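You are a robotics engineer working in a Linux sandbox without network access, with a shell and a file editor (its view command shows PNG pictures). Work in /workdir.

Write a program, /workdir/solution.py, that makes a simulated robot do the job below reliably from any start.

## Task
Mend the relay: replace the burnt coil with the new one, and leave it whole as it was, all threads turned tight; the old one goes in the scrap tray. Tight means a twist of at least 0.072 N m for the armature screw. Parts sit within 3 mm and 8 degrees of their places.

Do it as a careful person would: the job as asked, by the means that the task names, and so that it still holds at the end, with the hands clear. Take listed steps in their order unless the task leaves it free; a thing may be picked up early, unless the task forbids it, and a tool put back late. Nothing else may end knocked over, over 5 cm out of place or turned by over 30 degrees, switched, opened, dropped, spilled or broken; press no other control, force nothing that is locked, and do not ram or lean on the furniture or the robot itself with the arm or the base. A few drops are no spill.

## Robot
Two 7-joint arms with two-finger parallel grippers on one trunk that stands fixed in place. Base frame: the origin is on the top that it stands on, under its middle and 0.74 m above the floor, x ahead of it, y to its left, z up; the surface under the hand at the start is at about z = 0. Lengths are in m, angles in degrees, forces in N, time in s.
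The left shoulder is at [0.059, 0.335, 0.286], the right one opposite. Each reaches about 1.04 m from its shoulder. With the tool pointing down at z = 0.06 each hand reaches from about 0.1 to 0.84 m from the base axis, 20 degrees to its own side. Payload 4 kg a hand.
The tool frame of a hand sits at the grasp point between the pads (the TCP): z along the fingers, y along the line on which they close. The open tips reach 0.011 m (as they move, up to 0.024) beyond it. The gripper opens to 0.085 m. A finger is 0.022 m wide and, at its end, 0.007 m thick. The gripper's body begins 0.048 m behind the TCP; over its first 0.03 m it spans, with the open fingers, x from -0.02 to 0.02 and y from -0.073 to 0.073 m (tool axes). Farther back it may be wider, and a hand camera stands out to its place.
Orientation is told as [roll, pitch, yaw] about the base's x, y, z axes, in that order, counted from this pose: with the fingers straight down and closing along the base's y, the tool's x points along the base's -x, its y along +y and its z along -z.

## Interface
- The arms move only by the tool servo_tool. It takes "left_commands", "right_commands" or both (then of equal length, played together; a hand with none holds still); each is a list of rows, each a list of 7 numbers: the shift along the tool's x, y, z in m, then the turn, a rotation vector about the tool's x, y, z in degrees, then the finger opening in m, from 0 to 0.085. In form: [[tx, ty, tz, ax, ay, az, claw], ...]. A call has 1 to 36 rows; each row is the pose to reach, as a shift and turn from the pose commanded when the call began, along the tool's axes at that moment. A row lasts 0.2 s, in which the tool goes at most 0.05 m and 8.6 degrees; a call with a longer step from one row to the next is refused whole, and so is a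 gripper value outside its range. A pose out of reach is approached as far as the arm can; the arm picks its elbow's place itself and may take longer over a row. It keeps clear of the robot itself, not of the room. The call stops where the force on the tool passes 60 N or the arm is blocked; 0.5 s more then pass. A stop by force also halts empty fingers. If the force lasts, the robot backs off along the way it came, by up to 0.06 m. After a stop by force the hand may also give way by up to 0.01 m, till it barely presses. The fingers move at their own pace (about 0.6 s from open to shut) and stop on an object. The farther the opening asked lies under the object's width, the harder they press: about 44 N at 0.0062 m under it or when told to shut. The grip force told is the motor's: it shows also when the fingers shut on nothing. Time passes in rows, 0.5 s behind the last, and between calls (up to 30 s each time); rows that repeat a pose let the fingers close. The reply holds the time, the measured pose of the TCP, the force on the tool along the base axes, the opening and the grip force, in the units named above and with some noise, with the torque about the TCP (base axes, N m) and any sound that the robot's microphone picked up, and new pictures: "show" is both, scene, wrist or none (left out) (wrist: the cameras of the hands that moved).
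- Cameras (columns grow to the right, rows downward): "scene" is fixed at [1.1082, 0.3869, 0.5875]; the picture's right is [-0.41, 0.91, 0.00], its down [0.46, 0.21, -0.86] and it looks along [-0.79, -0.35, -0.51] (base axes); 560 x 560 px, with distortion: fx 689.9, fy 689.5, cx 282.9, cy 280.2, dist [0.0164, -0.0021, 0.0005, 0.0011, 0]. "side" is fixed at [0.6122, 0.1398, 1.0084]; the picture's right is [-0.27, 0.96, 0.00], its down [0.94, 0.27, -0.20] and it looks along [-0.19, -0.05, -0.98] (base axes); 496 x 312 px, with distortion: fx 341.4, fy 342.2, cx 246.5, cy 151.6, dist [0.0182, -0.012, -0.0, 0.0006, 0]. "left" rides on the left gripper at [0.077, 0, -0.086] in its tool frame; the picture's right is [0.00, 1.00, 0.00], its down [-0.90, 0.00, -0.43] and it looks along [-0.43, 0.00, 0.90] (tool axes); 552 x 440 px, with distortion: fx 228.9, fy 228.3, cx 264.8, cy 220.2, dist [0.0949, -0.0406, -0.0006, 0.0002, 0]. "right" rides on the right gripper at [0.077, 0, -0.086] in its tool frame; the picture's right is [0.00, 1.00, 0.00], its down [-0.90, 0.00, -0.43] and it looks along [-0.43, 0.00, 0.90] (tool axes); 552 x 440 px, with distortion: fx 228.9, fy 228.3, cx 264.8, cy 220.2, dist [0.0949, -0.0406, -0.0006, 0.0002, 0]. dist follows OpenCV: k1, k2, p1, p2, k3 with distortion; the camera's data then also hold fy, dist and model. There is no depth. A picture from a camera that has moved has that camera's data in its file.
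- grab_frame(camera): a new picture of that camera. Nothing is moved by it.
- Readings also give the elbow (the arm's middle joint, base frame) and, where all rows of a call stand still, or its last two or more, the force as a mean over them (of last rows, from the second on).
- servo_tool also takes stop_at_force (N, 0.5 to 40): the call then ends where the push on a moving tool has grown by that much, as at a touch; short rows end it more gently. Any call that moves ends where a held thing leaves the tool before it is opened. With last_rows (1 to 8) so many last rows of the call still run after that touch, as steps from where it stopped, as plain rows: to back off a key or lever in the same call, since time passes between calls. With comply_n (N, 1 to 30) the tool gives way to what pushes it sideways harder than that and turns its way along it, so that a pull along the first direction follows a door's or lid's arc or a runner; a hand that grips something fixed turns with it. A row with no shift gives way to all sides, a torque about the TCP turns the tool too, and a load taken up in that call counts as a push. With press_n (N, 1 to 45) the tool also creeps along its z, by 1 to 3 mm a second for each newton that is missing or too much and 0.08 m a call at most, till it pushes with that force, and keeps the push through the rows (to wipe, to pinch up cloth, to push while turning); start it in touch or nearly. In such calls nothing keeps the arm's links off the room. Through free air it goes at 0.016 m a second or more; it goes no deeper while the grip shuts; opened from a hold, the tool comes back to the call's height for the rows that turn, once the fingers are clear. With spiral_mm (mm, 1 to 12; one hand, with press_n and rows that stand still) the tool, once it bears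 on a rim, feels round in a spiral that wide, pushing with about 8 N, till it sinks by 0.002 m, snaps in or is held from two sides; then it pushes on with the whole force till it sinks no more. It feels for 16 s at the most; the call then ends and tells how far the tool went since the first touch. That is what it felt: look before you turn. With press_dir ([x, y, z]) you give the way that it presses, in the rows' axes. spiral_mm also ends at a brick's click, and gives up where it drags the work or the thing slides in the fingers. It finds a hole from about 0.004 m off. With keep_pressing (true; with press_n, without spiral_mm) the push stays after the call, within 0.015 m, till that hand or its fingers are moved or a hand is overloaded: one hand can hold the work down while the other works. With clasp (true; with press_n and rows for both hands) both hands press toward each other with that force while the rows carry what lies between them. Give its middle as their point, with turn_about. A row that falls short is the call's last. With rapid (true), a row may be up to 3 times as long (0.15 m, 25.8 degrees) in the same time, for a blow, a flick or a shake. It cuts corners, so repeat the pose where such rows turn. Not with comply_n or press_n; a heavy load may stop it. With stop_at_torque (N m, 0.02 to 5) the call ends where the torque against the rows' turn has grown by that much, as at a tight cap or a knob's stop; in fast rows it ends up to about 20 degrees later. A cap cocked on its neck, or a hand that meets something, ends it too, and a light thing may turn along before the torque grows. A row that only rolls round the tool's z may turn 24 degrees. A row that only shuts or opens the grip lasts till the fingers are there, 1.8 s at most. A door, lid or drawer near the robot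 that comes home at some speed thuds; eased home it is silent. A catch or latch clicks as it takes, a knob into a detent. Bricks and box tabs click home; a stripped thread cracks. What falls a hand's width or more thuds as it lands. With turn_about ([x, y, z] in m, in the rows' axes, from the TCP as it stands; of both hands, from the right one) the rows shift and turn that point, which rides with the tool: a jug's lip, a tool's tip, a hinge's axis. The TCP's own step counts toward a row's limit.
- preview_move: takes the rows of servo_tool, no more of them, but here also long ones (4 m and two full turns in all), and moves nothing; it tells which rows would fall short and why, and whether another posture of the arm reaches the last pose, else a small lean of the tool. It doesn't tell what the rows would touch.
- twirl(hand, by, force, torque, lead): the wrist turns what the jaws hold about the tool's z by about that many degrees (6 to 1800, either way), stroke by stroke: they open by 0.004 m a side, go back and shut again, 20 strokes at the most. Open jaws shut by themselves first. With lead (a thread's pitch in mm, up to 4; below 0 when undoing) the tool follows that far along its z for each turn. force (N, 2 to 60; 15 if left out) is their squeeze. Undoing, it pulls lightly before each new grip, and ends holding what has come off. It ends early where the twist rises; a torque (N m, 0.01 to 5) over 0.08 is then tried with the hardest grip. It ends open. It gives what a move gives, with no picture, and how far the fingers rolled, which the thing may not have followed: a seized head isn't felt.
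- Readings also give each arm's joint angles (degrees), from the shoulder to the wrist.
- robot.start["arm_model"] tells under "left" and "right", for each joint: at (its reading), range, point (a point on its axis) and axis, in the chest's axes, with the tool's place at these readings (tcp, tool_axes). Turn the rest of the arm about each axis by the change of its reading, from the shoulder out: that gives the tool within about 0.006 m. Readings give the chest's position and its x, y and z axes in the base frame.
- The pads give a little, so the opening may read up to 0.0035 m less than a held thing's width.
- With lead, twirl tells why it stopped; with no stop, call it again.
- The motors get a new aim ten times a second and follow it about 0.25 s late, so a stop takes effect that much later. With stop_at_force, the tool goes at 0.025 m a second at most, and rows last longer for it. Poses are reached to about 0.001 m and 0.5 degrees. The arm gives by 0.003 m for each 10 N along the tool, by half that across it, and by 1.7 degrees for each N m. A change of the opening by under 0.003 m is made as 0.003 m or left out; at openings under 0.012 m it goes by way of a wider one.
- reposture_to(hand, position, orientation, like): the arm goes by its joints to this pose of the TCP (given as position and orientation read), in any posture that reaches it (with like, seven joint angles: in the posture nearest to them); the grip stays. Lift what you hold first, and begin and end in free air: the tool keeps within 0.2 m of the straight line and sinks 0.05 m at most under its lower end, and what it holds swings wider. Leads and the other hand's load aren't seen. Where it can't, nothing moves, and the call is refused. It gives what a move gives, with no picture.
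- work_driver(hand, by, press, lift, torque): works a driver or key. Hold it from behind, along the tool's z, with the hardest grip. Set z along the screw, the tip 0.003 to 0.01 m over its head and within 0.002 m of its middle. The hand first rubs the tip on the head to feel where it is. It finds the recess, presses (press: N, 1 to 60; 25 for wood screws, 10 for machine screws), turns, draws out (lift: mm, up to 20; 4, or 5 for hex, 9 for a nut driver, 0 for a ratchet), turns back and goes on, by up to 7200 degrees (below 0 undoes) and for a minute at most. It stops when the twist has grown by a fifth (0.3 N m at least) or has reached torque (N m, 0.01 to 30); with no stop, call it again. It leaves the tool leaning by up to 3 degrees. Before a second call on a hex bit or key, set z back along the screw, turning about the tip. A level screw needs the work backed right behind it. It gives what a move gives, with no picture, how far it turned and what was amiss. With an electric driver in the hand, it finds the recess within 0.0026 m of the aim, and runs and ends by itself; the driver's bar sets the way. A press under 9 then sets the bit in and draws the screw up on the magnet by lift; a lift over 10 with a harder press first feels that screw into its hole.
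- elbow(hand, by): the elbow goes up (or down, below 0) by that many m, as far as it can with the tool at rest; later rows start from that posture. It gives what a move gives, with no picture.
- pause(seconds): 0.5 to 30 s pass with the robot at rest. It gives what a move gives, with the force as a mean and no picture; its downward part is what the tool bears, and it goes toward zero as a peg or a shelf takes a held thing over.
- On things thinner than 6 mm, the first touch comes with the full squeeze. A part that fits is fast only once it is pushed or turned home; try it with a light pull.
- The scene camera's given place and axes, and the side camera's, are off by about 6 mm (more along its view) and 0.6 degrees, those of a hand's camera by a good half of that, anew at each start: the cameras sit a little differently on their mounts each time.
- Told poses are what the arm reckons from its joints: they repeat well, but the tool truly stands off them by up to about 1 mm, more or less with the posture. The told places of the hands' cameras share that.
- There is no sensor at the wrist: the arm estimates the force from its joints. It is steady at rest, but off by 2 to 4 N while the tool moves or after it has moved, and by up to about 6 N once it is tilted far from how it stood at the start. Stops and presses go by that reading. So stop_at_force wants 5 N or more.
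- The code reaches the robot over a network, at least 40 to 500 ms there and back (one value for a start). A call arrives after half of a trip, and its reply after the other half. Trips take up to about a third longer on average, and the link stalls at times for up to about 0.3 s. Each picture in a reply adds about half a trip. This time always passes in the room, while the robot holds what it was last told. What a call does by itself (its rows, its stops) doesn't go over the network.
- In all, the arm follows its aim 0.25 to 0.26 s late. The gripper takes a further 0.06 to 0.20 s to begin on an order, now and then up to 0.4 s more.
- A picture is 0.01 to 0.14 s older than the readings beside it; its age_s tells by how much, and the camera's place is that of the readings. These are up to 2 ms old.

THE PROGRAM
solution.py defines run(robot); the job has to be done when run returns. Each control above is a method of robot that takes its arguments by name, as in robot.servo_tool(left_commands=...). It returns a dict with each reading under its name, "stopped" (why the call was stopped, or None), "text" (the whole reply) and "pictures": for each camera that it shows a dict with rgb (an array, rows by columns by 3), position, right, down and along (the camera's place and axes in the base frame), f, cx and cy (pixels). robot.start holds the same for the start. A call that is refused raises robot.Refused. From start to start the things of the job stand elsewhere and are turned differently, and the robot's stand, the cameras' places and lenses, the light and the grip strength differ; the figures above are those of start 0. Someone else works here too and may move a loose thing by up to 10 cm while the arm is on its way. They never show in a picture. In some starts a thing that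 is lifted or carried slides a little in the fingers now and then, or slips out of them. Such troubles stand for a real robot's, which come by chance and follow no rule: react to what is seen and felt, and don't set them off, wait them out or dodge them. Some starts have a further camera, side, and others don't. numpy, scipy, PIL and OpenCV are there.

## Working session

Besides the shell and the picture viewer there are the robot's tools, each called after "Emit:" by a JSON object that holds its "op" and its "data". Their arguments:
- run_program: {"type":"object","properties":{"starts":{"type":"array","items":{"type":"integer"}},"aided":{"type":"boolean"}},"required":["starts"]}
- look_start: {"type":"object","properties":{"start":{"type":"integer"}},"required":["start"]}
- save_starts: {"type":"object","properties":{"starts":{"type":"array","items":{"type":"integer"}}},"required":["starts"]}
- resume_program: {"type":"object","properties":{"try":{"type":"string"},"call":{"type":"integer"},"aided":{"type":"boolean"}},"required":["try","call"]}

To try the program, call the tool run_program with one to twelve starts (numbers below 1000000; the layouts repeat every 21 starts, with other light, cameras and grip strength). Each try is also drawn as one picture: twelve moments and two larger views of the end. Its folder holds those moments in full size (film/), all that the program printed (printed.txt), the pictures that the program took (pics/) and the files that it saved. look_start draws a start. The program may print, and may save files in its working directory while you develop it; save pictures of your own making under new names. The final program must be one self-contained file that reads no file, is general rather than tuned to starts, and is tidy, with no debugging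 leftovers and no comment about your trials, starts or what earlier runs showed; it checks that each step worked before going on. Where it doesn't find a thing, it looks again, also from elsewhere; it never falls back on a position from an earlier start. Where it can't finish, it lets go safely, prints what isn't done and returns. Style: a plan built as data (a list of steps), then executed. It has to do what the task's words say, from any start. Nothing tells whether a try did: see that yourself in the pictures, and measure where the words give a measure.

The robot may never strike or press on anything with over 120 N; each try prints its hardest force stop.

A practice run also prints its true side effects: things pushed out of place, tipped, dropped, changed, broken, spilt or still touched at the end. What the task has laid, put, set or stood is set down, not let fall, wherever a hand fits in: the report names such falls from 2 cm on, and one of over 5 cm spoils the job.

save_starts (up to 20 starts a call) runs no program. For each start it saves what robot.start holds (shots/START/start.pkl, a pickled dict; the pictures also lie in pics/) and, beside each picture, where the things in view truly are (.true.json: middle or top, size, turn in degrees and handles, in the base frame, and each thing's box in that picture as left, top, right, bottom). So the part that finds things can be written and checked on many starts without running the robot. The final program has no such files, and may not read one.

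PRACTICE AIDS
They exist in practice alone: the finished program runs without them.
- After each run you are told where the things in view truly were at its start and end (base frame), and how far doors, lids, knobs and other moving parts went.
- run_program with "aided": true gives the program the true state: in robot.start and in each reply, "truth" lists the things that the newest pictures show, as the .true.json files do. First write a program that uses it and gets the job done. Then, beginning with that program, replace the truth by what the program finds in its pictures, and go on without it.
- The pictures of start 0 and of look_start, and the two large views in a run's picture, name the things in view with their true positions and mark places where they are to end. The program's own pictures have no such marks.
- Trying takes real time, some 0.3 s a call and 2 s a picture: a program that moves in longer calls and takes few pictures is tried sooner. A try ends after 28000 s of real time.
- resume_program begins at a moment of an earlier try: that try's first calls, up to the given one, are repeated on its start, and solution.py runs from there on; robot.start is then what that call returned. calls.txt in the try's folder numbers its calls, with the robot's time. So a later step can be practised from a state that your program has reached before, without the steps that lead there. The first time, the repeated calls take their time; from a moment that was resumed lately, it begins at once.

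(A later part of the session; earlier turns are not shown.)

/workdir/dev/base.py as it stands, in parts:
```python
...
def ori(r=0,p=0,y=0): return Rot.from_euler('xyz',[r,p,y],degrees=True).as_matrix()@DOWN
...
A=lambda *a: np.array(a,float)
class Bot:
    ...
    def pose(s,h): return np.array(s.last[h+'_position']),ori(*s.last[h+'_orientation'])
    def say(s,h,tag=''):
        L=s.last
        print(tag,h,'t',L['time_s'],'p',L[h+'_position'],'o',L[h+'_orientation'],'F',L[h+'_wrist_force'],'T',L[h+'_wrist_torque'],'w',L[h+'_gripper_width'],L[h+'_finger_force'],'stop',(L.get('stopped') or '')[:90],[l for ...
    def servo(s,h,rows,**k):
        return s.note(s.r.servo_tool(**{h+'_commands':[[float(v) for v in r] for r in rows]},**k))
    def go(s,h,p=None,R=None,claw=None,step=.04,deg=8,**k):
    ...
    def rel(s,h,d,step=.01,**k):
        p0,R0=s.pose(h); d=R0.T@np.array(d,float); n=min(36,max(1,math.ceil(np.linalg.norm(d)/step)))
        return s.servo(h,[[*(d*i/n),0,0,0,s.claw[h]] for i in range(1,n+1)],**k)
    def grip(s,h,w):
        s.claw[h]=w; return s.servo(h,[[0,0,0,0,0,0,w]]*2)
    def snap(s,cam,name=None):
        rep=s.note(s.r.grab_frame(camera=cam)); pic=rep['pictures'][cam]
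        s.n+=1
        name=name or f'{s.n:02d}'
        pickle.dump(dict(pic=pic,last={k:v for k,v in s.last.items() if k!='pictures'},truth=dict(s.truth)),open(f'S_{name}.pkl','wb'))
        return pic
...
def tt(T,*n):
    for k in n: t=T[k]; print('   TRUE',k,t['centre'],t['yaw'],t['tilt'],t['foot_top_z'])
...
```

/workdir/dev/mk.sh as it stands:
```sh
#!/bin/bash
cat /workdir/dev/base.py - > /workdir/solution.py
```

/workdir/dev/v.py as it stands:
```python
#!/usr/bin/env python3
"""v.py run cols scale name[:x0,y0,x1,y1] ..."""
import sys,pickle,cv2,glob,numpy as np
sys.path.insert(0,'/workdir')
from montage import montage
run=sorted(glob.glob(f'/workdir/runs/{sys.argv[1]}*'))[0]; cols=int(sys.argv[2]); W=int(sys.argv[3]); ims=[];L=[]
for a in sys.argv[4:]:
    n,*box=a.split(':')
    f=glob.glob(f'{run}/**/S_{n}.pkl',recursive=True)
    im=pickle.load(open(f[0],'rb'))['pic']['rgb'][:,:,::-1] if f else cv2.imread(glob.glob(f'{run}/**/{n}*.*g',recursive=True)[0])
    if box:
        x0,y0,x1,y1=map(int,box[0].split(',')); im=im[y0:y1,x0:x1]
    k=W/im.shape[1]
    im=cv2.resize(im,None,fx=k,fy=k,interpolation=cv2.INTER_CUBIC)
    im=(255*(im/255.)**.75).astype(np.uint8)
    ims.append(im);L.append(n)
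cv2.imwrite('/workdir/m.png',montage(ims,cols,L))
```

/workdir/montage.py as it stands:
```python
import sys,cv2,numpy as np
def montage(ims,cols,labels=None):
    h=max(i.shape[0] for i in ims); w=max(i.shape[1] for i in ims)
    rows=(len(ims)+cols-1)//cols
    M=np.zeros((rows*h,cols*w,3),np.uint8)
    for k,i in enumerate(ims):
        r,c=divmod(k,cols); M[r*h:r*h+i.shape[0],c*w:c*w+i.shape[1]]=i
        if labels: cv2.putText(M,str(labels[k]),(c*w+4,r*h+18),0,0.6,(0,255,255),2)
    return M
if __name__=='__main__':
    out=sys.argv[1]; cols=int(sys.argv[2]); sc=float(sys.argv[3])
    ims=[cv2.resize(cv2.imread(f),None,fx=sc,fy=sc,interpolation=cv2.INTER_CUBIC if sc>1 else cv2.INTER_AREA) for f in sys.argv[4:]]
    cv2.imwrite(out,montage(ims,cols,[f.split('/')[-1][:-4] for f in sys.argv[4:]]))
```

```bash
cd /workdir; cat >> dev/base.py <<'E'
def brief(b,h,tag=''):
    L=b.last; T=b.truth; s=T['armature screw']; d=T['cross screwdriver']
    print(f"{tag} t{L['time_s']} p{L[h+'_position']} o{L[h+'_orientation']} F{L[h+'_wrist_force']} Tz{L[h+'_wrist_torque'][2]} | scr {s['centre'][2]} {s['yaw']} {s['tilt']} drv {d['centre']}", (L.get('stopped') or '')[:70], [l for l in L['text'].split('\n') if l.startswith('heard')] or '')
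E
dev/mk.sh <<'E'
def run(robot):
    b=Bot(robot); T=b.truth; L='left'; R='right'
    b.go(L,A(.425,.07,.257),ori(0,0,-60)); b.go(L,A(.425,.07,.257),ori(0,0,-60)); brief(b,L)
    b.rel(L,A(0,0,-.015),step=.0005,stop_at_force=5); brief(b,L,'touch')
    b.servo(L,[[0,0,0,0,0,0,0]]*6,press_n=6); brief(b,L,'press')
    for i in range(8):
        b.servo(L,[[0,0,0,0,0,-5*k,0] for k in range(1,5)],press_n=6); brief(b,L,'turn')
    for i in range(2):
        b.servo(L,[[0,0,0,0,0,-15*k,0] for k in range(1,6)],press_n=6); brief(b,L,'turn')
    b.snap(L,'a'); brief(b,L)
    b.rel(L,A(0,0,.006)); brief(b,L,'up')
E
```

```text
(no output)
```

Emit:
{"op": "resume_program", "data": {"try": "006_start0", "call": 78, "aided": true}}

```text
start 0: the program ran to its end; ended at 156 s after 16 calls; force stops 0; side effects: relay driver is still touched; picture: runs/008_start0/film.png
truly, at the start (base frame, m): coil middle [0.709, 0.01, 0.029], turned -149.0 degrees; relay armature middle [0.452, 0.07, 0.084], turned -180.0 degrees; armature screw middle [0.425, 0.07, 0.077], turned -180.0 degrees; relay cover middle [0.45, 0.07, 0.06], turned -180.0 degrees; burnt coil middle [0.456, 0.07, 0.053], turned -180.0 degrees; scrap tray top [0.221, -0.025, 0.004], turned 161.0 degrees; leaflet middle [0.414, -0.254, 0.133], turned -177.0 degrees; cross screwdriver middle [0.232, 0.132, 0.015], turned 0.0 degrees; scrap tray middle [0.221, -0.025, 0.015], turned 161.0 degrees
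truly, at the end (base frame, m): coil middle [0.709, 0.01, 0.029], turned -149.0 degrees; relay armature middle [0.452, 0.07, 0.084], turned -180.0 degrees; armature screw middle [0.425, 0.07, 0.078], turned 73.0 degrees; relay cover middle [0.45, 0.22, 0.036], turned -180.0 degrees; burnt coil middle [0.456, 0.07, 0.053], turned -180.0 degrees; scrap tray top [0.221, -0.025, 0.004], turned 161.0 degrees; cross screwdriver middle [0.422, 0.071, 0.187], turned 159.0 degrees; leaflet middle [0.414, -0.254, 0.133], turned -177.0 degrees; scrap tray middle [0.221, -0.025, 0.015], turned 161.0 degrees; kitting board middle [0.726, 0.061, 0.008], turned 160.0 degrees
 t126.9 p[0.4256, 0.0702, 0.2573] o[0.0, 0.3, -60.4] F[1.8, 0.7, -0.2] Tz0.0 | scr 0.077 -180.0 0 drv [0.422, 0.069, 0.192]  
touch t131.9 p[0.4256, 0.0695, 0.2499] o[0.1, 0.2, -60.4] F[1.5, -0.6, 0.0] Tz0.04 | scr 0.077 -180.0 0 drv [0.422, 0.068, 0.184] stopped in row 21 (left hand): the force on the tool changed by as muc 
press t134.1 p[0.4256, 0.0692, 0.2499] o[0.1, 0.3, -60.3] F[1.2, 0.0, 5.6] Tz0.04 | scr 0.077 -180.0 0 drv [0.422, 0.068, 0.184]  
turn t135.8 p[0.4251, 0.0696, 0.2499] o[0.2, 0.0, -40.4] F[0.9, -0.1, 5.4] Tz0.0 | scr 0.077 -180.0 0 drv [0.422, 0.067, 0.184]  
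turn t137.5 p[0.4255, 0.0693, 0.25] o[0.2, 0.1, -20.2] F[2.7, 0.3, 7.4] Tz-0.19 | scr 0.077 -180.0 0 drv [0.424, 0.066, 0.184]  
turn t139.2 p[0.4254, 0.0698, 0.2487] o[0.1, 0.0, -0.2] F[1.3, -1.4, 5.6] Tz-0.13 | scr 0.077 -177.0 0 drv [0.425, 0.066, 0.183]  
turn t140.9 p[0.4255, 0.0693, 0.2487] o[0.2, -0.1, 19.9] F[1.6, 0.7, 5.8] Tz-0.13 | scr 0.078 -157.0 0 drv [0.426, 0.066, 0.183]  
turn t142.7 p[0.4256, 0.0695, 0.2487] o[0.2, -0.1, 39.8] F[1.3, -0.6, 6.4] Tz-0.08 | scr 0.078 -137.0 0 drv [0.428, 0.067, 0.183]  
turn t144.4 p[0.4256, 0.0696, 0.2487] o[0.1, -0.2, 59.9] F[2.3, -0.9, 3.5] Tz-0.08 | scr 0.078 -117.0 0 drv [0.429, 0.068, 0.183]  
turn t146.2 p[0.4256, 0.0697, 0.2488] o[0.0, -0.2, 80.0] F[-0.4, -0.2, 3.9] Tz-0.04 | scr 0.078 -97.0 0 drv [0.429, 0.069, 0.184]  
turn t148.0 p[0.4259, 0.0696, 0.2488] o[0.0, -0.3, 99.8] F[2.0, -0.4, 4.6] Tz-0.09 | scr 0.078 -77.0 0 drv [0.429, 0.07, 0.184]  
turn t150.8 p[0.4258, 0.0697, 0.2488] o[-0.4, -0.1, 174.8] F[0.3, 1.1, 5.6] Tz-0.06 | scr 0.078 -2.0 0 drv [0.426, 0.073, 0.184]  
turn t153.7 p[0.4256, 0.0705, 0.249] o[-0.3, 0.1, -110.2] F[0.7, 0.0, 4.8] Tz-0.12 | scr 0.078 73.0 0 drv [0.422, 0.071, 0.184]  
 t153.7 p[0.4256, 0.0705, 0.249] o[-0.3, 0.1, -110.2] F[0.7, 0.0, 4.8] Tz-0.12 | scr 0.078 73.0 0 drv [0.422, 0.071, 0.184]  
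up t155.6 p[0.426, 0.0696, 0.2531] o[0.0, 0.5, -110.2] F[1.3, 0.4, 0.4] Tz-0.16 | scr 0.078 73.0 0 drv [0.422, 0.071, 0.188]
```

```bash
cd /workdir; dev/mk.sh <<'E'
def run(robot):
    b=Bot(robot); T=b.truth; L='left'; R='right'
    b.go(L,A(.425,.07,.257),ori(0,0,-60)); b.go(L,A(.425,.07,.257),ori(0,0,-60)); brief(b,L)
    for i in range(12):
        b.rel(L,A(0,0,-.012),step=.0007,stop_at_force=5); brief(b,L,'touch')
        b.servo(L,[[0,0,0,0,0,0,0]]*2+[[0,0,0,0,0,-15*k,0] for k in range(1,19)],press_n=6); brief(b,L,'turn')
        z=b.pose(L)[0][2]
        b.servo(L,[[0,0,-.006,0,0,0,0]]*2+[[0,0,-.006,0,0,22.5*k,0] for k in range(1,13)])
        b.go(L,A(.425,.07,z+.005),ori(0,0,-60))
    b.snap(L,'a'); b.snap('scene','b'); brief(b,L)
E
```

```text
(no output)
```

Emit:
{"op": "resume_program", "data": {"try": "006_start0", "call": 78, "aided": true}}

```text
start 0: the program ran to its end; ended at 348 s after 52 calls; force stops 0; side effects: relay driver is still touched; picture: runs/009_start0/film.png
truly, at the start (base frame, m): coil middle [0.709, 0.01, 0.029], turned -149.0 degrees; relay armature middle [0.452, 0.07, 0.084], turned -180.0 degrees; armature screw middle [0.425, 0.07, 0.077], turned -180.0 degrees; relay cover middle [0.45, 0.07, 0.06], turned -180.0 degrees; burnt coil middle [0.456, 0.07, 0.053], turned -180.0 degrees; scrap tray top [0.221, -0.025, 0.004], turned 161.0 degrees; leaflet middle [0.414, -0.254, 0.133], turned -177.0 degrees; cross screwdriver middle [0.232, 0.132, 0.015], turned 0.0 degrees; scrap tray middle [0.221, -0.025, 0.015], turned 161.0 degrees
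truly, at the end (base frame, m): coil middle [0.709, 0.01, 0.029], turned -149.0 degrees; relay armature middle [0.452, 0.07, 0.084], turned -179.0 degrees; armature screw middle [0.425, 0.07, 0.082], turned 40.0 degrees; relay cover middle [0.45, 0.22, 0.036], turned -180.0 degrees; burnt coil middle [0.456, 0.07, 0.053], turned -180.0 degrees; scrap tray top [0.221, -0.025, 0.004], turned 161.0 degrees; cross screwdriver middle [0.421, 0.068, 0.193], turned -143.0 degrees; leaflet middle [0.414, -0.254, 0.133], turned -177.0 degrees; scrap tray middle [0.221, -0.025, 0.015], turned 161.0 degrees; kitting board middle [0.726, 0.061, 0.008], turned 160.0 degrees
| scr 0.08 -54.0 0 drv [0.423, 0.073, 0.186]  
touch t221.5 p[0.4251, 0.0697, 0.2486] o[0.3, -0.3, -59.9] F[3.0, -0.7, 1.1] Tz-0.06 | scr 0.08 -53.0 0 drv [0.421, 0.068, 0.186] stopped in row 14 (left hand): the force on the tool changed by as muc 
turn t229.9 p[0.425, 0.0704, 0.2486] o[-0.1, 0.0, -149.9] F[1.6, 0.7, 6.1] Tz0.16 | scr 0.081 -144.0 0 drv [0.423, 0.073, 0.187]  
touch t239.4 p[0.4256, 0.0691, 0.2492] o[0.1, 0.0, -59.9] F[2.1, 0.4, 2.8] Tz0.07 | scr 0.081 -143.0 0 drv [0.422, 0.068, 0.187] stopped in row 10 (left hand): the force on the tool changed by as muc 
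turn t247.8 p[0.4247, 0.0698, 0.2492] o[-0.2, 0.2, -149.8] F[1.6, 0.8, 2.9] Tz0.0 | scr 0.081 126.0 0 drv [0.423, 0.073, 0.187]  
touch t258.6 p[0.4254, 0.0698, 0.245] o[0.2, 0.0, -59.9] F[1.9, -1.6, 1.1] Tz0.04 | scr 0.081 126.0 0 drv [0.422, 0.068, 0.187] stopped in row 16 (left hand): the force on the tool changed by as muc 
turn t267.0 p[0.4252, 0.0702, 0.2452] o[-0.1, 0.3, -150.0] F[1.0, -0.6, 4.5] Tz0.05 | scr 0.082 36.0 0 drv [0.423, 0.073, 0.188]  
touch t276.4 p[0.425, 0.0695, 0.2462] o[0.3, 0.0, -60.4] F[1.8, 1.5, -1.3] Tz-0.02 | scr 0.082 36.0 0 drv [0.421, 0.068, 0.188] stopped in row 9 (left hand): the force on the tool changed by as much 
turn t284.8 p[0.4247, 0.0688, 0.2458] o[-0.4, 0.5, -150.2] F[2.3, 2.0, 3.1] Tz-0.14 | scr 0.082 -54.0 0 drv [0.423, 0.072, 0.188]  
touch t295.0 p[0.4255, 0.07, 0.2462] o[-0.1, 0.0, -60.1] F[2.6, -0.2, 0.5] Tz-0.07 | scr 0.082 -50.0 0 drv [0.421, 0.068, 0.188] stopped in row 12 (left hand): the force on the tool changed by as muc 
turn t303.3 p[0.4253, 0.0698, 0.2457] o[-0.2, 0.3, -150.1] F[1.2, 0.3, 6.4] Tz-0.09 | scr 0.082 -140.0 0 drv [0.423, 0.073, 0.188]  
touch t313.9 p[0.4253, 0.0701, 0.2438] o[0.0, 0.1, -60.3] F[1.7, -0.6, 2.7] Tz-0.09 | scr 0.082 -140.0 0 drv [0.422, 0.068, 0.188] stopped in row 14 (left hand): the force on the tool changed by as muc 
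turn t322.2 p[0.4262, 0.0703, 0.2433] o[-0.2, 0.3, -149.7] F[2.5, 0.9, 5.8] Tz-0.01 | scr 0.082 130.0 0 drv [0.423, 0.073, 0.188]  
touch t331.9 p[0.4253, 0.0699, 0.2437] o[0.1, 0.4, -60.1] F[1.7, 0.7, 2.5] Tz0.09 | scr 0.082 130.0 0 drv [0.421, 0.068, 0.188] stopped in row 10 (left hand): the force on the tool changed by as muc 
turn t340.2 p[0.4259, 0.0697, 0.2432] o[-0.4, 0.3, -150.0] F[2.1, -1.0, 5.4] Tz0.05 | scr 0.082 40.0 0 drv [0.423, 0.072, 0.188]  
 t346.9 p[0.4255, 0.0698, 0.248] o[-0.3, 0.2, -60.0] F[1.5, 0.9, -1.3] Tz-0.08 | scr 0.082 40.0 0 drv [0.421, 0.068, 0.193]
```

```bash
cd /workdir; head -11 runs/009_start0/printed.txt | cut -c1-200; dev/v.py 009 4 500 a:215,150,315,290 b:230,200,340,350
```

```text
 t126.9 p[0.4248, 0.0707, 0.2571] o[-0.1, -0.2, -59.7] F[2.0, -0.1, -0.1] Tz0.02 | scr 0.077 -180.0 0 drv [0.421, 0.069, 0.192]  
touch t131.0 p[0.4251, 0.0703, 0.2499] o[0.0, -0.2, -59.7] F[2.8, -0.2, 1.2] Tz0.07 | scr 0.077 -180.0 0 drv [0.421, 0.068, 0.184] stopped in row 16 (left hand): the force on the tool changed by as mu
turn t139.4 p[0.4254, 0.0702, 0.2488] o[-0.2, 0.2, -149.7] F[1.2, 0.6, 4.3] Tz-0.06 | scr 0.078 33.0 0 drv [0.423, 0.073, 0.184]  
touch t149.0 p[0.4251, 0.0704, 0.2494] o[0.2, -0.3, -60.2] F[2.6, -1.3, 1.2] Tz-0.04 | scr 0.078 34.0 0 drv [0.421, 0.068, 0.184] stopped in row 10 (left hand): the force on the tool changed by as muc
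turn t157.3 p[0.4249, 0.071, 0.2496] o[0.1, 0.2, -150.2] F[1.2, 2.4, 4.9] Tz-0.1 | scr 0.079 -57.0 0 drv [0.423, 0.074, 0.184]  
touch t166.8 p[0.4258, 0.0702, 0.2512] o[-0.1, -0.2, -60.3] F[1.9, -0.9, 2.0] Tz-0.16 | scr 0.079 -56.0 0 drv [0.422, 0.068, 0.186] stopped in row 9 (left hand): the force on the tool changed by as mu
turn t175.2 p[0.4255, 0.0701, 0.2499] o[-0.2, 0.0, -149.9] F[2.2, 0.4, 5.4] Tz-0.06 | scr 0.079 131.0 0 drv [0.423, 0.073, 0.185]  
touch t185.2 p[0.4246, 0.0702, 0.2504] o[0.2, -0.4, -60.1] F[1.9, 0.2, 1.7] Tz-0.04 | scr 0.079 130.0 0 drv [0.421, 0.068, 0.185] stopped in row 12 (left hand): the force on the tool changed by as muc
turn t193.6 p[0.4245, 0.0707, 0.2505] o[0.0, 0.3, -149.9] F[1.9, 0.6, 4.7] Tz-0.01 | scr 0.08 40.0 0 drv [0.422, 0.073, 0.185]  
touch t202.7 p[0.4247, 0.0705, 0.254] o[-0.2, 0.3, -60.2] F[2.3, 0.8, 0.4] Tz-0.02 | scr 0.08 40.0 0 drv [0.42, 0.069, 0.188] stopped in row 8 (left hand): the force on the tool changed by as much 
turn t211.0 p[0.4249, 0.0705, 0.2509] o[0.0, 0.3, -149.9] F[1.6, 1.4, 4.9] Tz-0.02 | scr 0.08 -54.0 0 drv [0.423, 0.073, 0.186]  
```

View /workdir/m.png

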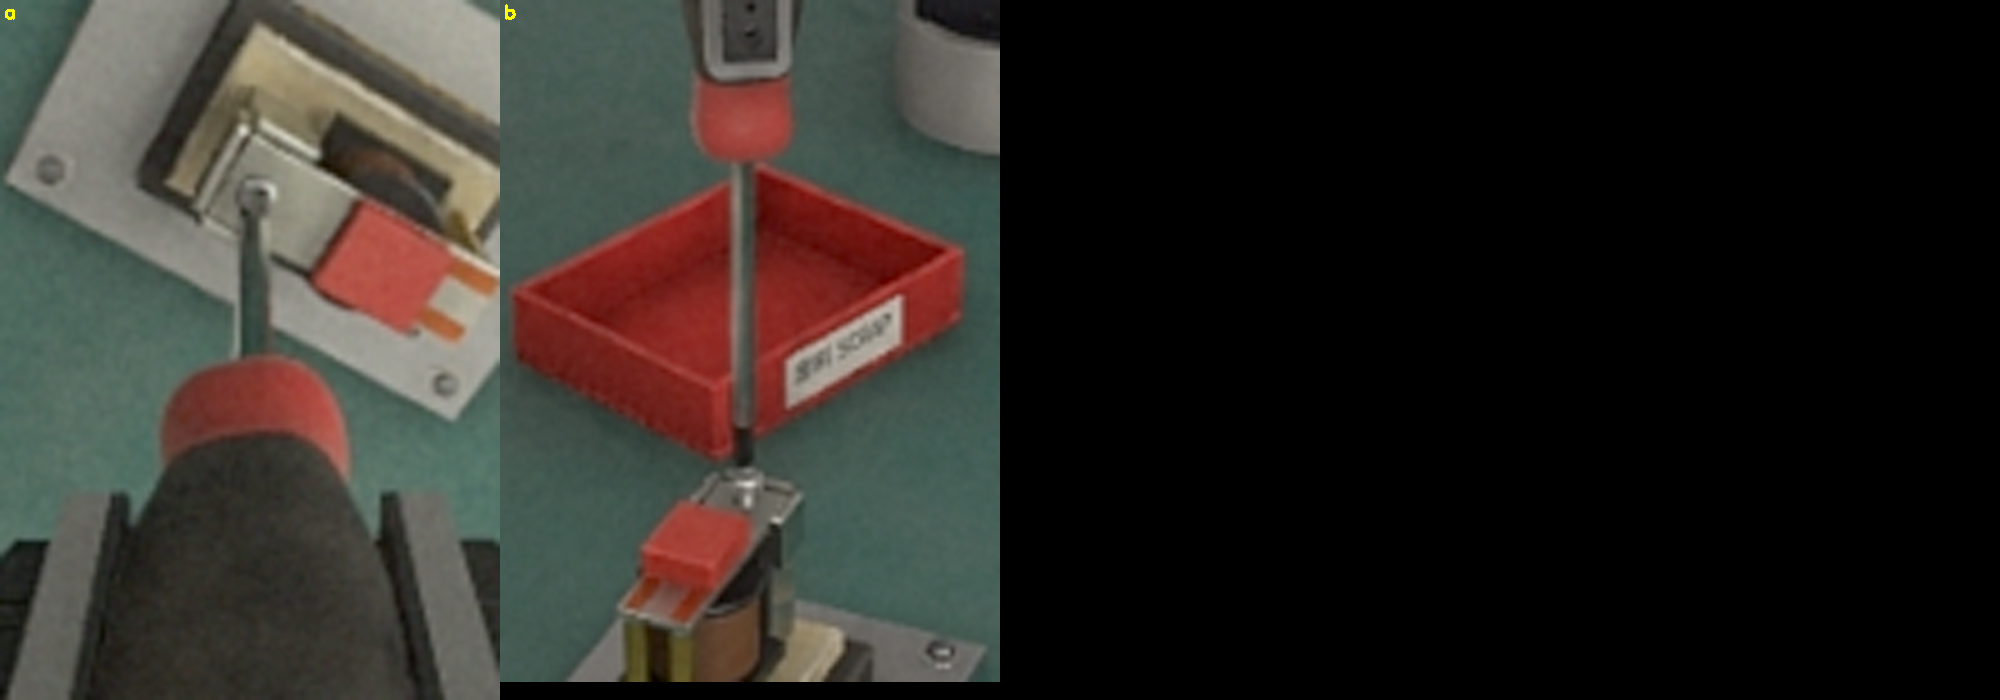

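```bash
cd /workdir; tail -1 runs/009_start0/calls.txt; dev/mk.sh <<'E'
def run(robot):
    b=Bot(robot); T=b.truth; L='left'; R='right'
    b.rel(L,A(0,0,.06)); b.go(L,A(.35,.35,.3),ori())
    b.go(R,A(.3,-.1,.35),ori(0,0,-90))
    b.go(R,A(.456,.07,.2),ori(0,0,0),claw=.045)
    b.go(R,A(.44,.07,.125),ori(0,0,0)); b.snap(R,'loose')
    b.go(R,A(.456,.07,.11),ori(0,0,0));b.go(R,A(.456,.07,.101),ori(0,0,0)); b.say(R)
    b.grip(R,0); b.say(R)
    for i in range(3):
        b.rel(R,A(0,0,.003),step=.001); b.say(R); tt(T,'armature screw','relay armature')
    b.rel(R,A(0,0,.04)); b.snap(R,'lifted'); b.snap('scene','sc');tt(T,'armature screw','relay armature')
    b.go(R,A(.456,-.04,.15),ori(0,0,0)); b.go(R,A(.456,-.04,.04),ori(0,0,0))
    b.rel(R,A(0,0,-.02),step=.001,stop_at_force=5); b.say(R); b.snap(R,'down');tt(T,'armature screw','relay armature')
    b.grip(R,.04); b.rel(R,A(0,0,.04)); b.snap(R,'down2');b.snap('scene','sc2');tt(T,'armature screw','relay armature')
    b.rel(R,A(0,0,.1)); b.go(R,A(.456,.07,.12),ori(0,0,0),claw=.06); b.snap(R,'bare')
    b.go(R,A(.456,.07,.076),ori(0,0,0),step=.01); b.grip(R,0); b.say(R)
    for i in range(4):
        b.rel(R,A(0,0,.003),step=.001); b.say(R); tt(T,'burnt coil')
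    b.rel(R,A(0,0,.06)); b.snap(R,'coilup'); b.snap('scene','sc3')
    b.go(R,A(.221,-.025,.15)); b.go(R,A(.221,-.025,.056))
    b.rel(R,A(0,0,-.02),step=.001,stop_at_force=5); b.say(R); b.grip(R,.05); b.rel(R,A(0,0,.06)); b.snap(R,'tray');  b.rel(R,A(0,0,.06));
    b.go(R,A(.456,.07,.11),ori(0,0,0),claw=.085); b.snap(R,'empty')
    b.go(R,A(.456,.07,.10),ori(0,0,-90)); b.snap(R,'empty2')
    b.go(R,A(.456,.07,.10),ori(0,0,-180)); b.snap(R,'empty3')
E
```

```text
130 348.0 s grab_frame
```

Emit:
{"op": "resume_program", "data": {"try": "009_start0", "call": 130, "aided": true}}

```text
start 0: the program ran to its end; ended at 430 s after 48 calls; force stops 0; side effects: relay driver is still touched; picture: runs/010_start0/film.png
truly, at the start (base frame, m): coil middle [0.709, 0.01, 0.029], turned -149.0 degrees; relay armature middle [0.452, 0.07, 0.084], turned -180.0 degrees; armature screw middle [0.425, 0.07, 0.077], turned -180.0 degrees; relay cover middle [0.45, 0.07, 0.06], turned -180.0 degrees; burnt coil middle [0.456, 0.07, 0.053], turned -180.0 degrees; scrap tray top [0.221, -0.025, 0.004], turned 161.0 degrees; leaflet middle [0.414, -0.254, 0.133], turned -177.0 degrees; cross screwdriver middle [0.232, 0.132, 0.015], turned 0.0 degrees; scrap tray middle [0.221, -0.025, 0.015], turned 161.0 degrees
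truly, at the end (base frame, m): coil middle [0.709, 0.01, 0.029], turned -149.0 degrees; relay armature middle [0.453, -0.04, 0.007], turned -180.0 degrees; armature screw middle [0.425, -0.04, 0.007], turned 39.0 degrees; relay cover middle [0.45, 0.22, 0.036], turned -180.0 degrees; burnt coil middle [0.222, -0.024, 0.025], turned 180.0 degrees; scrap tray top [0.221, -0.025, 0.004], turned 161.0 degrees; cross screwdriver middle [0.35, 0.346, 0.236], turned -87.0 degrees; scrap tray middle [0.221, -0.025, 0.015], turned 161.0 degrees; kitting board middle [0.726, 0.061, 0.008], turned 160.0 degrees; leaflet middle [0.414, -0.254, 0.133], turned -177.0 degrees
stop  []
 right t 367.2 p [0.4563, 0.0708, 0.1036] o [-0.4, -0.1, 0.0] F [-0.3, -2.0, -0.9] T [-0.01, 0.02, -0.05] w 0.0218 43.8 stop  []
   TRUE armature screw [0.425, 0.07, 0.082] 39.0 0 [0.076, 0.089]
   TRUE relay armature [0.453, 0.071, 0.085] 180.0 0 [0.079, 0.092]
 right t 368.7 p [0.4561, 0.0708, 0.1065] o [-0.3, -0.1, -0.1] F [-0.6, -1.9, 0.2] T [0.13, 0.11, -0.03] w 0.0218 43.3 stop  []
   TRUE armature screw [0.425, 0.07, 0.083] 39.0 0 [0.076, 0.089]
   TRUE relay armature [0.452, 0.071, 0.089] 180.0 0 [0.082, 0.095]
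 right t 370.2 p [0.4559, 0.0704, 0.1096] o [-0.3, -0.1, -0.1] F [-1.2, -1.0, 0.1] T [0.12, -0.05, -0.05] w 0.0218 44.0 stop  []
   TRUE armature screw [0.425, 0.07, 0.086] 39.0 0 [0.079, 0.092]
   TRUE relay armature [0.452, 0.07, 0.092] 180.0 0 [0.085, 0.098]
   TRUE armature screw [0.425, 0.069, 0.126] 39.0 0 [0.119, 0.132]
   TRUE relay armature [0.452, 0.07, 0.132] 180.0 0 [0.125, 0.138]
 right t 381.4 p [0.4561, -0.0394, 0.0246] o [0.1, -0.1, 0.0] F [0.0, -3.3, 2.1] T [0.48, 0.07, 0.17] w 0.0218 44.1 stop stopped in row 19 (right hand): the force on the tool changed by as much as was asked; the []
   TRUE armature screw [0.425, -0.04, 0.007] 39.0 0 [0.0, 0.013]
   TRUE relay armature [0.452, -0.04, 0.007] -180.0 0 [0.0, 0.013]
   TRUE armature screw [0.425, -0.04, 0.007] 39.0 0 [0.0, 0.013]
   TRUE relay armature [0.453, -0.04, 0.007] -180.0 0 [0.0, 0.013]
 right t 395.3 p [0.4552, 0.0696, 0.0761] o [-0.1, 0.0, 0.0] F [-0.1, -1.4, 1.3] T [0.09, 0.21, 0.03] w 0.0337 44.5 stop  []
 right t 396.8 p [0.4555, 0.0696, 0.0792] o [-0.1, 0.0, 0.0] F [0.7, -2.4, 1.5] T [0.14, 0.25, 0.06] w 0.0337 43.9 stop  []
   TRUE burnt coil [0.456, 0.07, 0.056] 180.0 0 [0.035, 0.077]
 right t 398.4 p [0.4553, 0.0696, 0.0817] o [-0.1, 0.0, 0.0] F [0.8, -1.6, 0.3] T [0.22, 0.15, -0.13] w 0.0337 44.0 stop  []
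   TRUE burnt coil [0.456, 0.07, 0.059] 180.0 0 [0.038, 0.08]
 right t 399.9 p [0.4555, 0.0696, 0.0851] o [-0.1, 0.0, 0.0] F [1.3, -1.5, -0.5] T [0.0, 0.27, -0.14] w 0.0337 43.7 stop  []
   TRUE burnt coil [0.456, 0.07, 0.062] 180.0 0 [0.041, 0.083]
 right t 401.4 p [0.4554, 0.0695, 0.0881] o [-0.1, 0.0, 0.0] F [1.1, -1.2, -0.2] T [0.09, 0.23, -0.12] w 0.0337 44.2 stop  []
   TRUE burnt coil [0.456, 0.07, 0.065] 180.0 0 [0.044, 0.086]
 right t 412.3 p [0.2215, -0.0244, 0.048] o [-0.1, 0.0, 0.0] F [1.8, -2.8, 0.8] T [0.16, 0.23, -0.02] w 0.0337 43.5 stop stopped in row 12 (right hand): the force on the tool changed by as much as was asked; the []
```

```bash
cd /workdir; dev/v.py 010 4 480 loose:185,130,345,320 lifted:185,150,345,340 down2:185,130,345,320 bare:185,130,345,320 coilup:185,180,345,370 empty:185,130,345,320 empty2:165,110,365,340 empty3:185,130,345,320
```

```text
(no output)
```

View /workdir/m.png

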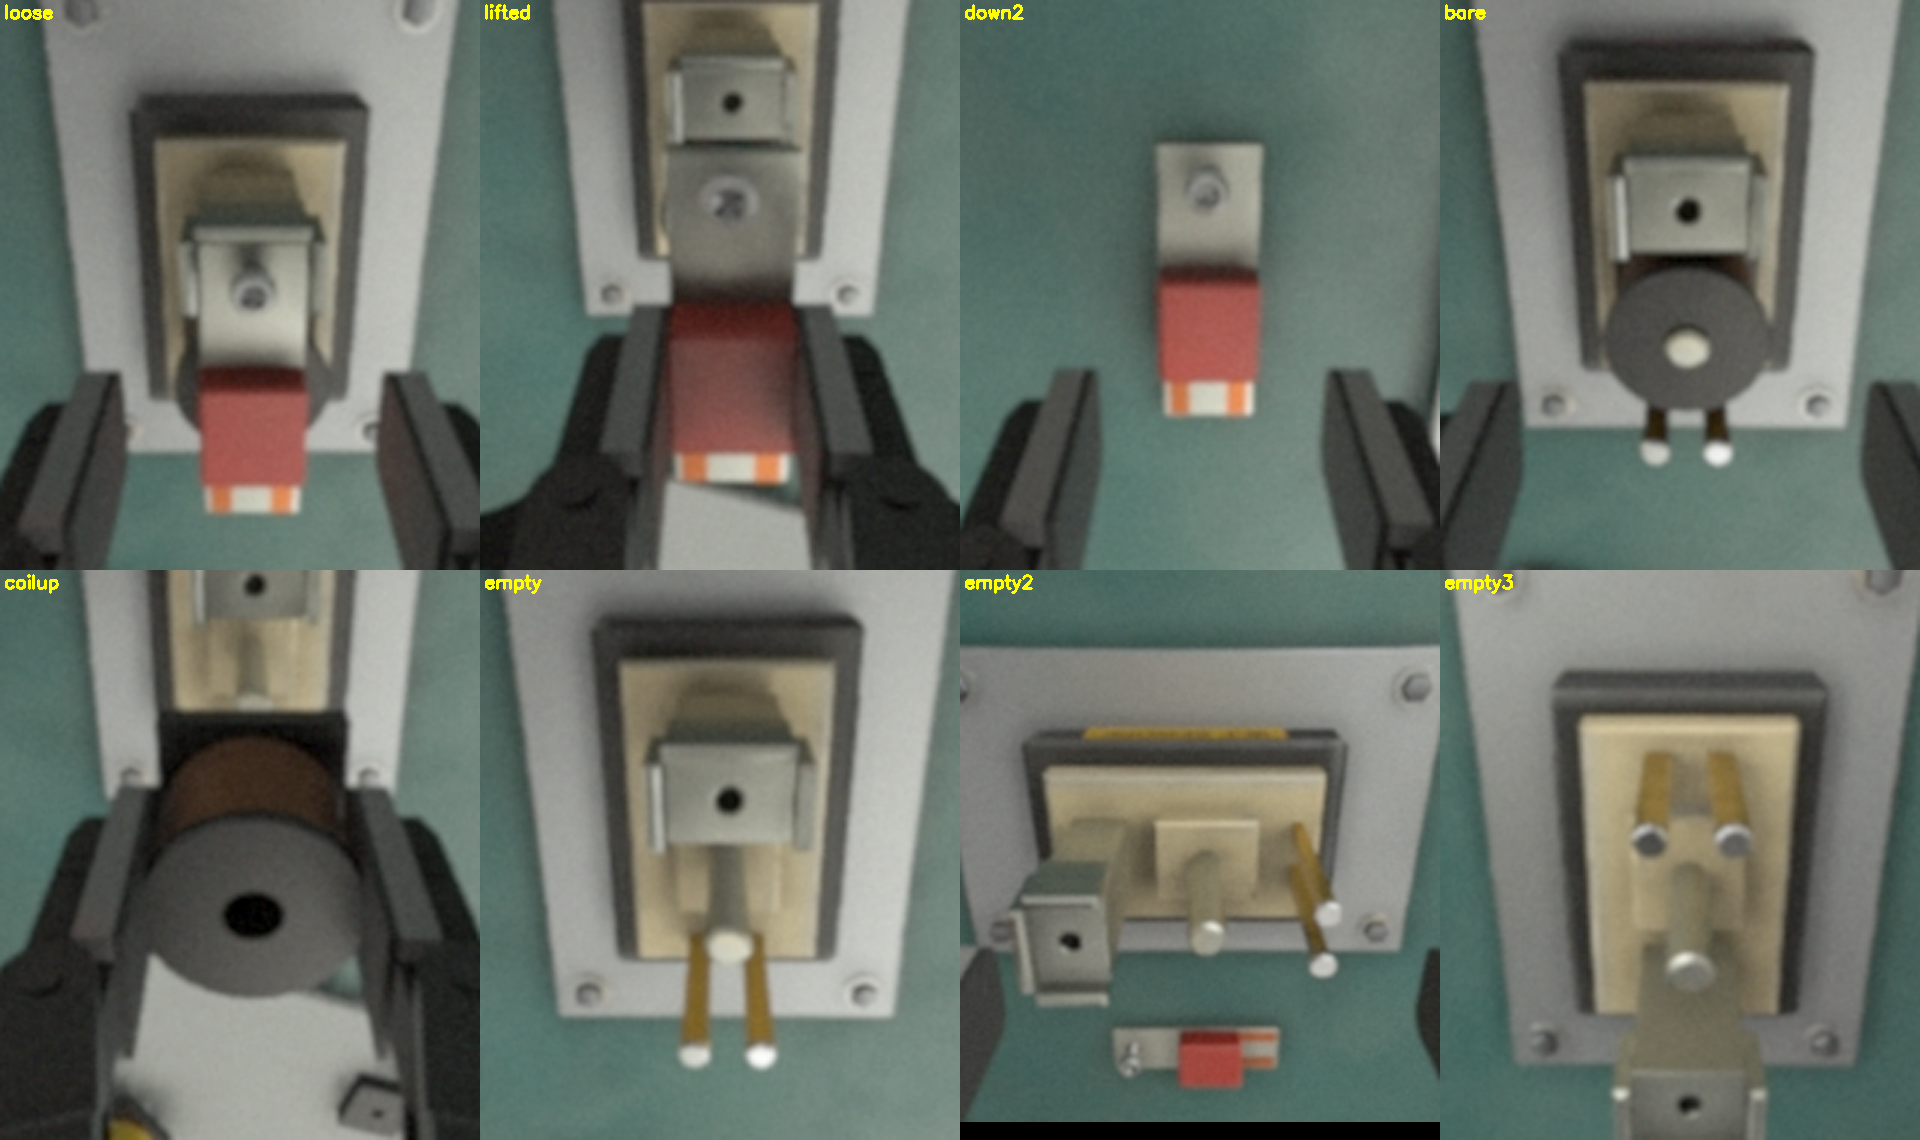

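```bash
cd /workdir; tail -1 runs/010_start0/calls.txt; dev/mk.sh <<'E'
def run(robot):
    b=Bot(robot); T=b.truth; L='left'; R='right'
    b.go(R,A(.5,.05,.17),ori(0,0,-90))
    b.go(R,A(.6,.02,.15),ori(0,-12,31),claw=.06)
    G=ori(0,-12,31); k=A(.709,.01,.05)
    b.go(R,k-.04*G[:,2],G); b.go(R,k,G,step=.01); b.say(R); b.grip(R,0); b.say(R)
    b.rel(R,A(-.03,0,.1),step=.03); G=ori(0,-12,0)
    b.go(R,A(.456,.07,.14),G); b.go(R,A(.456,.07,.125),G);b.snap(R,'c0'); tt(T,'coil')
    b.rel(R,A(0,0,-.06),step=.002,stop_at_force=6); b.say(R); b.snap(R,'c1'); tt(T,'coil')
    b.grip(R,.05); b.rel(R,A(0,0,.06),step=.02); b.snap(R,'c2'); tt(T,'coil')
    b.go(R,A(.456,-.04,.13),ori()); b.go(R,A(.456,-.04,.05),ori());b.go(R,A(.456,-.04,.0246),ori(),step=.01); b.grip(R,0)
    b.rel(R,A(0,0,.11),step=.03); b.go(R,A(.456,.07,.13),ori()); b.go(R,A(.456,.07,.115),ori()); b.snap(R,'a0'); tt(T,'armature screw','relay armature')
    b.rel(R,A(0,0,-.02),step=.001,stop_at_force=5); b.say(R); tt(T,'armature screw','relay armature')
    b.grip(R,.04); b.rel(R,A(0,0,.04),step=.02); b.snap(R,'a1'); tt(T,'armature screw','relay armature')
    b.go(R,A(.35,-.2,.38),ori())
    b.go(L,A(.425,.07,.27),ori(0,0,0)); b.go(L,A(.425,.07,.262),ori(0,0,100));b.go(L,A(.425,.07,.254),ori(0,0,-150)); b.snap(L,'d0'); brief(b,L)
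    for i in range(7):
        b.rel(L,A(0,0,-.012),step=.0007,stop_at_force=5); brief(b,L,'touch')
        b.servo(L,[[0,0,0,0,0,0,0]]*2+[[0,0,0,0,0,15*k,0] for k in range(1,19)],press_n=6); brief(b,L,'turn')
        z=b.pose(L)[0][2]
        b.servo(L,[[0,0,-.006,0,0,0,0]]*2+[[0,0,-.006,0,0,-22.5*k,0] for k in range(1,13)])
        b.go(L,A(.425,.07,z+.005),ori(0,0,-150))
E
```

```text
178 429.6 s grab_frame
```

Emit:
{"op": "resume_program", "data": {"try": "010_start0", "call": 178, "aided": true}}

```text
start 0: the program ran to its end; ended at 631 s after 59 calls; force stops 0; side effects: none; picture: runs/011_start0/film.png
truly, at the start (base frame, m): coil middle [0.709, 0.01, 0.029], turned -149.0 degrees; relay armature middle [0.452, 0.07, 0.084], turned -180.0 degrees; armature screw middle [0.425, 0.07, 0.077], turned -180.0 degrees; relay cover middle [0.45, 0.07, 0.06], turned -180.0 degrees; burnt coil middle [0.456, 0.07, 0.053], turned -180.0 degrees; scrap tray top [0.221, -0.025, 0.004], turned 161.0 degrees; leaflet middle [0.414, -0.254, 0.133], turned -177.0 degrees; cross screwdriver middle [0.232, 0.132, 0.015], turned 0.0 degrees; scrap tray middle [0.221, -0.025, 0.015], turned 161.0 degrees
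truly, at the end (base frame, m): coil middle [0.456, 0.07, 0.053], turned 178.0 degrees; relay armature middle [0.453, 0.069, 0.084], turned 177.0 degrees; armature screw middle [0.425, 0.07, 0.08], turned -158.0 degrees; relay cover middle [0.45, 0.223, 0.036], turned 178.0 degrees; burnt coil middle [0.222, -0.024, 0.025], turned -180.0 degrees; scrap tray top [0.221, -0.025, 0.004], turned 161.0 degrees; cross screwdriver middle [0.369, 0.105, 0.021], turned -123.0 degrees; scrap tray middle [0.221, -0.025, 0.015], turned 161.0 degrees; leaflet middle [0.414, -0.254, 0.133], turned -177.0 degrees; kitting board middle [0.726, 0.061, 0.008], turned 160.0 degrees
ature [0.452, 0.07, 0.084] 180.0 0 [0.077, 0.091]
   TRUE armature screw [0.425, 0.07, 0.082] 39.0 0 [0.076, 0.089]
   TRUE relay armature [0.452, 0.07, 0.084] 180.0 0 [0.077, 0.09]
 t499.1 p[0.4247, 0.0701, 0.2538] o[0.1, 0.2, -149.9] F[2.0, -0.2, 0.1] Tz-0.02 | scr 0.082 39.0 0 drv [0.423, 0.073, 0.198]  
touch t504.6 p[0.424, 0.0701, 0.2436] o[0.1, 0.0, -150.0] F[1.6, -0.6, 1.8] Tz0.0 | scr 0.082 39.0 0 drv [0.422, 0.073, 0.188] stopped in row 18 (left hand): the force on the tool changed by as muc 
turn t513.0 p[0.4254, 0.0695, 0.2432] o[0.2, -0.4, -59.7] F[1.7, -0.6, 4.0] Tz-0.06 | scr 0.082 134.0 0 drv [0.422, 0.068, 0.188]  
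touch t522.9 p[0.4256, 0.0718, 0.2413] o[-0.2, -0.2, -149.9] F[2.5, 1.2, 1.4] Tz-0.1 | scr 0.082 133.0 0 drv [0.424, 0.074, 0.188] stopped in row 15 (left hand): the force on the tool changed by as muc 
turn t531.4 p[0.4256, 0.071, 0.2475] o[-0.1, 0.1, -59.8] F[1.8, 1.1, 1.1] Tz-0.11 | scr 0.081 -147.0 0 drv [0.421, 0.067, 0.19]  
touch t541.2 p[0.4254, 0.0708, 0.2474] o[0.0, -0.1, -149.6] F[2.4, 0.3, 0.3] Tz-0.04 | scr 0.081 -147.0 0 drv [0.422, 0.073, 0.19] stopped in row 13 (left hand): the force on the tool changed by as muc 
turn t549.6 p[0.4252, 0.0707, 0.2517] o[-0.7, -0.8, -59.9] F[1.0, -1.4, -0.4] Tz0.01 | scr 0.081 26.0 0 drv [0.42, 0.066, 0.191]  
touch t560.0 p[0.4256, 0.0705, 0.25] o[-0.4, -0.1, -149.9] F[2.6, -0.3, 1.1] Tz-0.06 | scr 0.081 26.0 0 drv [0.422, 0.074, 0.19] stopped in row 15 (left hand): the force on the tool changed by as muc 
turn t568.4 p[0.4249, 0.0703, 0.2543] o[-0.3, -0.1, -60.0] F[1.8, -0.4, -0.4] Tz-0.01 | scr 0.08 -158.0 0 drv [0.42, 0.061, 0.192]  
touch t579.3 p[0.425, 0.0699, 0.2472] o[-0.2, 0.0, -150.0] F[2.4, -0.6, 2.1] Tz-0.06 | scr 0.08 -158.0 0 drv [0.417, 0.073, 0.186]  
turn t587.8 p[0.4298, 0.0779, 0.2118] o[2.4, 1.7, -59.5] F[5.8, 10.3, -3.2] Tz0.09 | scr 0.08 -158.0 0 drv [0.43, 0.078, 0.149]  
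touch t598.6 p[0.4241, 0.0706, 0.2047] o[0.2, 0.1, -150.1] F[0.5, 0.5, 0.7] Tz-0.08 | scr 0.08 -158.0 0 drv [0.416, 0.069, 0.142]  
turn t606.9 p[0.4239, 0.0702, 0.186] o[-0.6, 0.4, -60.1] F[-1.7, 0.1, 2.8] Tz-0.01 | scr 0.08 -158.0 0 drv [0.414, 0.076, 0.125]  
touch t615.0 p[0.4286, 0.0664, 0.1957] o[1.7, 1.3, -149.2] F[1.5, -4.0, 0.6] Tz-0.08 | scr 0.08 -158.0 0 drv [0.43, 0.062, 0.134] stopped in row 4 (left hand): the force on the tool changed by as much 
turn t623.4 p[0.4238, 0.0661, 0.1861] o[-0.4, -0.5, -59.8] F[-5.6, -4.6, 5.9] Tz0.1 | scr 0.08 -158.0 0 drv [0.413, 0.07, 0.125]
```

```bash
cd /workdir; head -22 runs/011_start0/printed.txt | cut -c1-170; tail -1 runs/011_start0/calls.txt
```

```text
 right t 444.3 p [0.7096, 0.0103, 0.0503] o [0.1, -12.3, 31.0] F [0.1, -1.9, 0.7] T [0.01, 0.26, 0.1] w 0.0603 0.1 stop  []
 right t 446.5 p [0.7094, 0.0103, 0.0503] o [0.1, -12.3, 31.0] F [0.0, -1.9, 0.7] T [0.01, 0.27, 0.11] w 0.0337 43.6 stop  []
   TRUE coil [0.455, 0.07, 0.104] -179.0 1 [0.083, 0.126]
 right t 460.5 p [0.4557, 0.0699, 0.0747] o [0.0, -12.1, 0.2] F [1.2, -3.5, 0.2] T [0.5, -0.08, 0.28] w 0.0337 43.3 stop stopped in row 29 (right hand): the force on the 
   TRUE coil [0.456, 0.07, 0.053] -179.0 0 [0.032, 0.075]
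   TRUE coil [0.456, 0.07, 0.053] -180.0 0 [0.032, 0.074]
   TRUE armature screw [0.425, 0.071, 0.09] 39.0 0 [0.084, 0.097]
   TRUE relay armature [0.452, 0.071, 0.096] 180.0 0 [0.09, 0.103]
 right t 482.4 p [0.4549, 0.0701, 0.1019] o [0.0, -0.1, -0.2] F [0.1, -2.0, 1.0] T [0.14, 0.09, 0.05] w 0.0218 43.7 stop stopped in row 16 (right hand): the force on the 
   TRUE armature screw [0.425, 0.07, 0.082] 39.0 0 [0.076, 0.089]
   TRUE relay armature [0.452, 0.07, 0.084] 180.0 0 [0.077, 0.091]
   TRUE armature screw [0.425, 0.07, 0.082] 39.0 0 [0.076, 0.089]
   TRUE relay armature [0.452, 0.07, 0.084] 180.0 0 [0.077, 0.09]
 t499.1 p[0.4247, 0.0701, 0.2538] o[0.1, 0.2, -149.9] F[2.0, -0.2, 0.1] Tz-0.02 | scr 0.082 39.0 0 drv [0.423, 0.073, 0.198]  
touch t504.6 p[0.424, 0.0701, 0.2436] o[0.1, 0.0, -150.0] F[1.6, -0.6, 1.8] Tz0.0 | scr 0.082 39.0 0 drv [0.422, 0.073, 0.188] stopped in row 18 (left hand): the force on
turn t513.0 p[0.4254, 0.0695, 0.2432] o[0.2, -0.4, -59.7] F[1.7, -0.6, 4.0] Tz-0.06 | scr 0.082 134.0 0 drv [0.422, 0.068, 0.188]  
touch t522.9 p[0.4256, 0.0718, 0.2413] o[-0.2, -0.2, -149.9] F[2.5, 1.2, 1.4] Tz-0.1 | scr 0.082 133.0 0 drv [0.424, 0.074, 0.188] stopped in row 15 (left hand): the forc
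turn t531.4 p[0.4256, 0.071, 0.2475] o[-0.1, 0.1, -59.8] F[1.8, 1.1, 1.1] Tz-0.11 | scr 0.081 -147.0 0 drv [0.421, 0.067, 0.19]  
touch t541.2 p[0.4254, 0.0708, 0.2474] o[0.0, -0.1, -149.6] F[2.4, 0.3, 0.3] Tz-0.04 | scr 0.081 -147.0 0 drv [0.422, 0.073, 0.19] stopped in row 13 (left hand): the forc
turn t549.6 p[0.4252, 0.0707, 0.2517] o[-0.7, -0.8, -59.9] F[1.0, -1.4, -0.4] Tz0.01 | scr 0.081 26.0 0 drv [0.42, 0.066, 0.191]  
touch t560.0 p[0.4256, 0.0705, 0.25] o[-0.4, -0.1, -149.9] F[2.6, -0.3, 1.1] Tz-0.06 | scr 0.081 26.0 0 drv [0.422, 0.074, 0.19] stopped in row 15 (left hand): the force 
turn t568.4 p[0.4249, 0.0703, 0.2543] o[-0.3, -0.1, -60.0] F[1.8, -0.4, -0.4] Tz-0.01 | scr 0.08 -158.0 0 drv [0.42, 0.061, 0.192]  
237 630.9 s servo_tool
```

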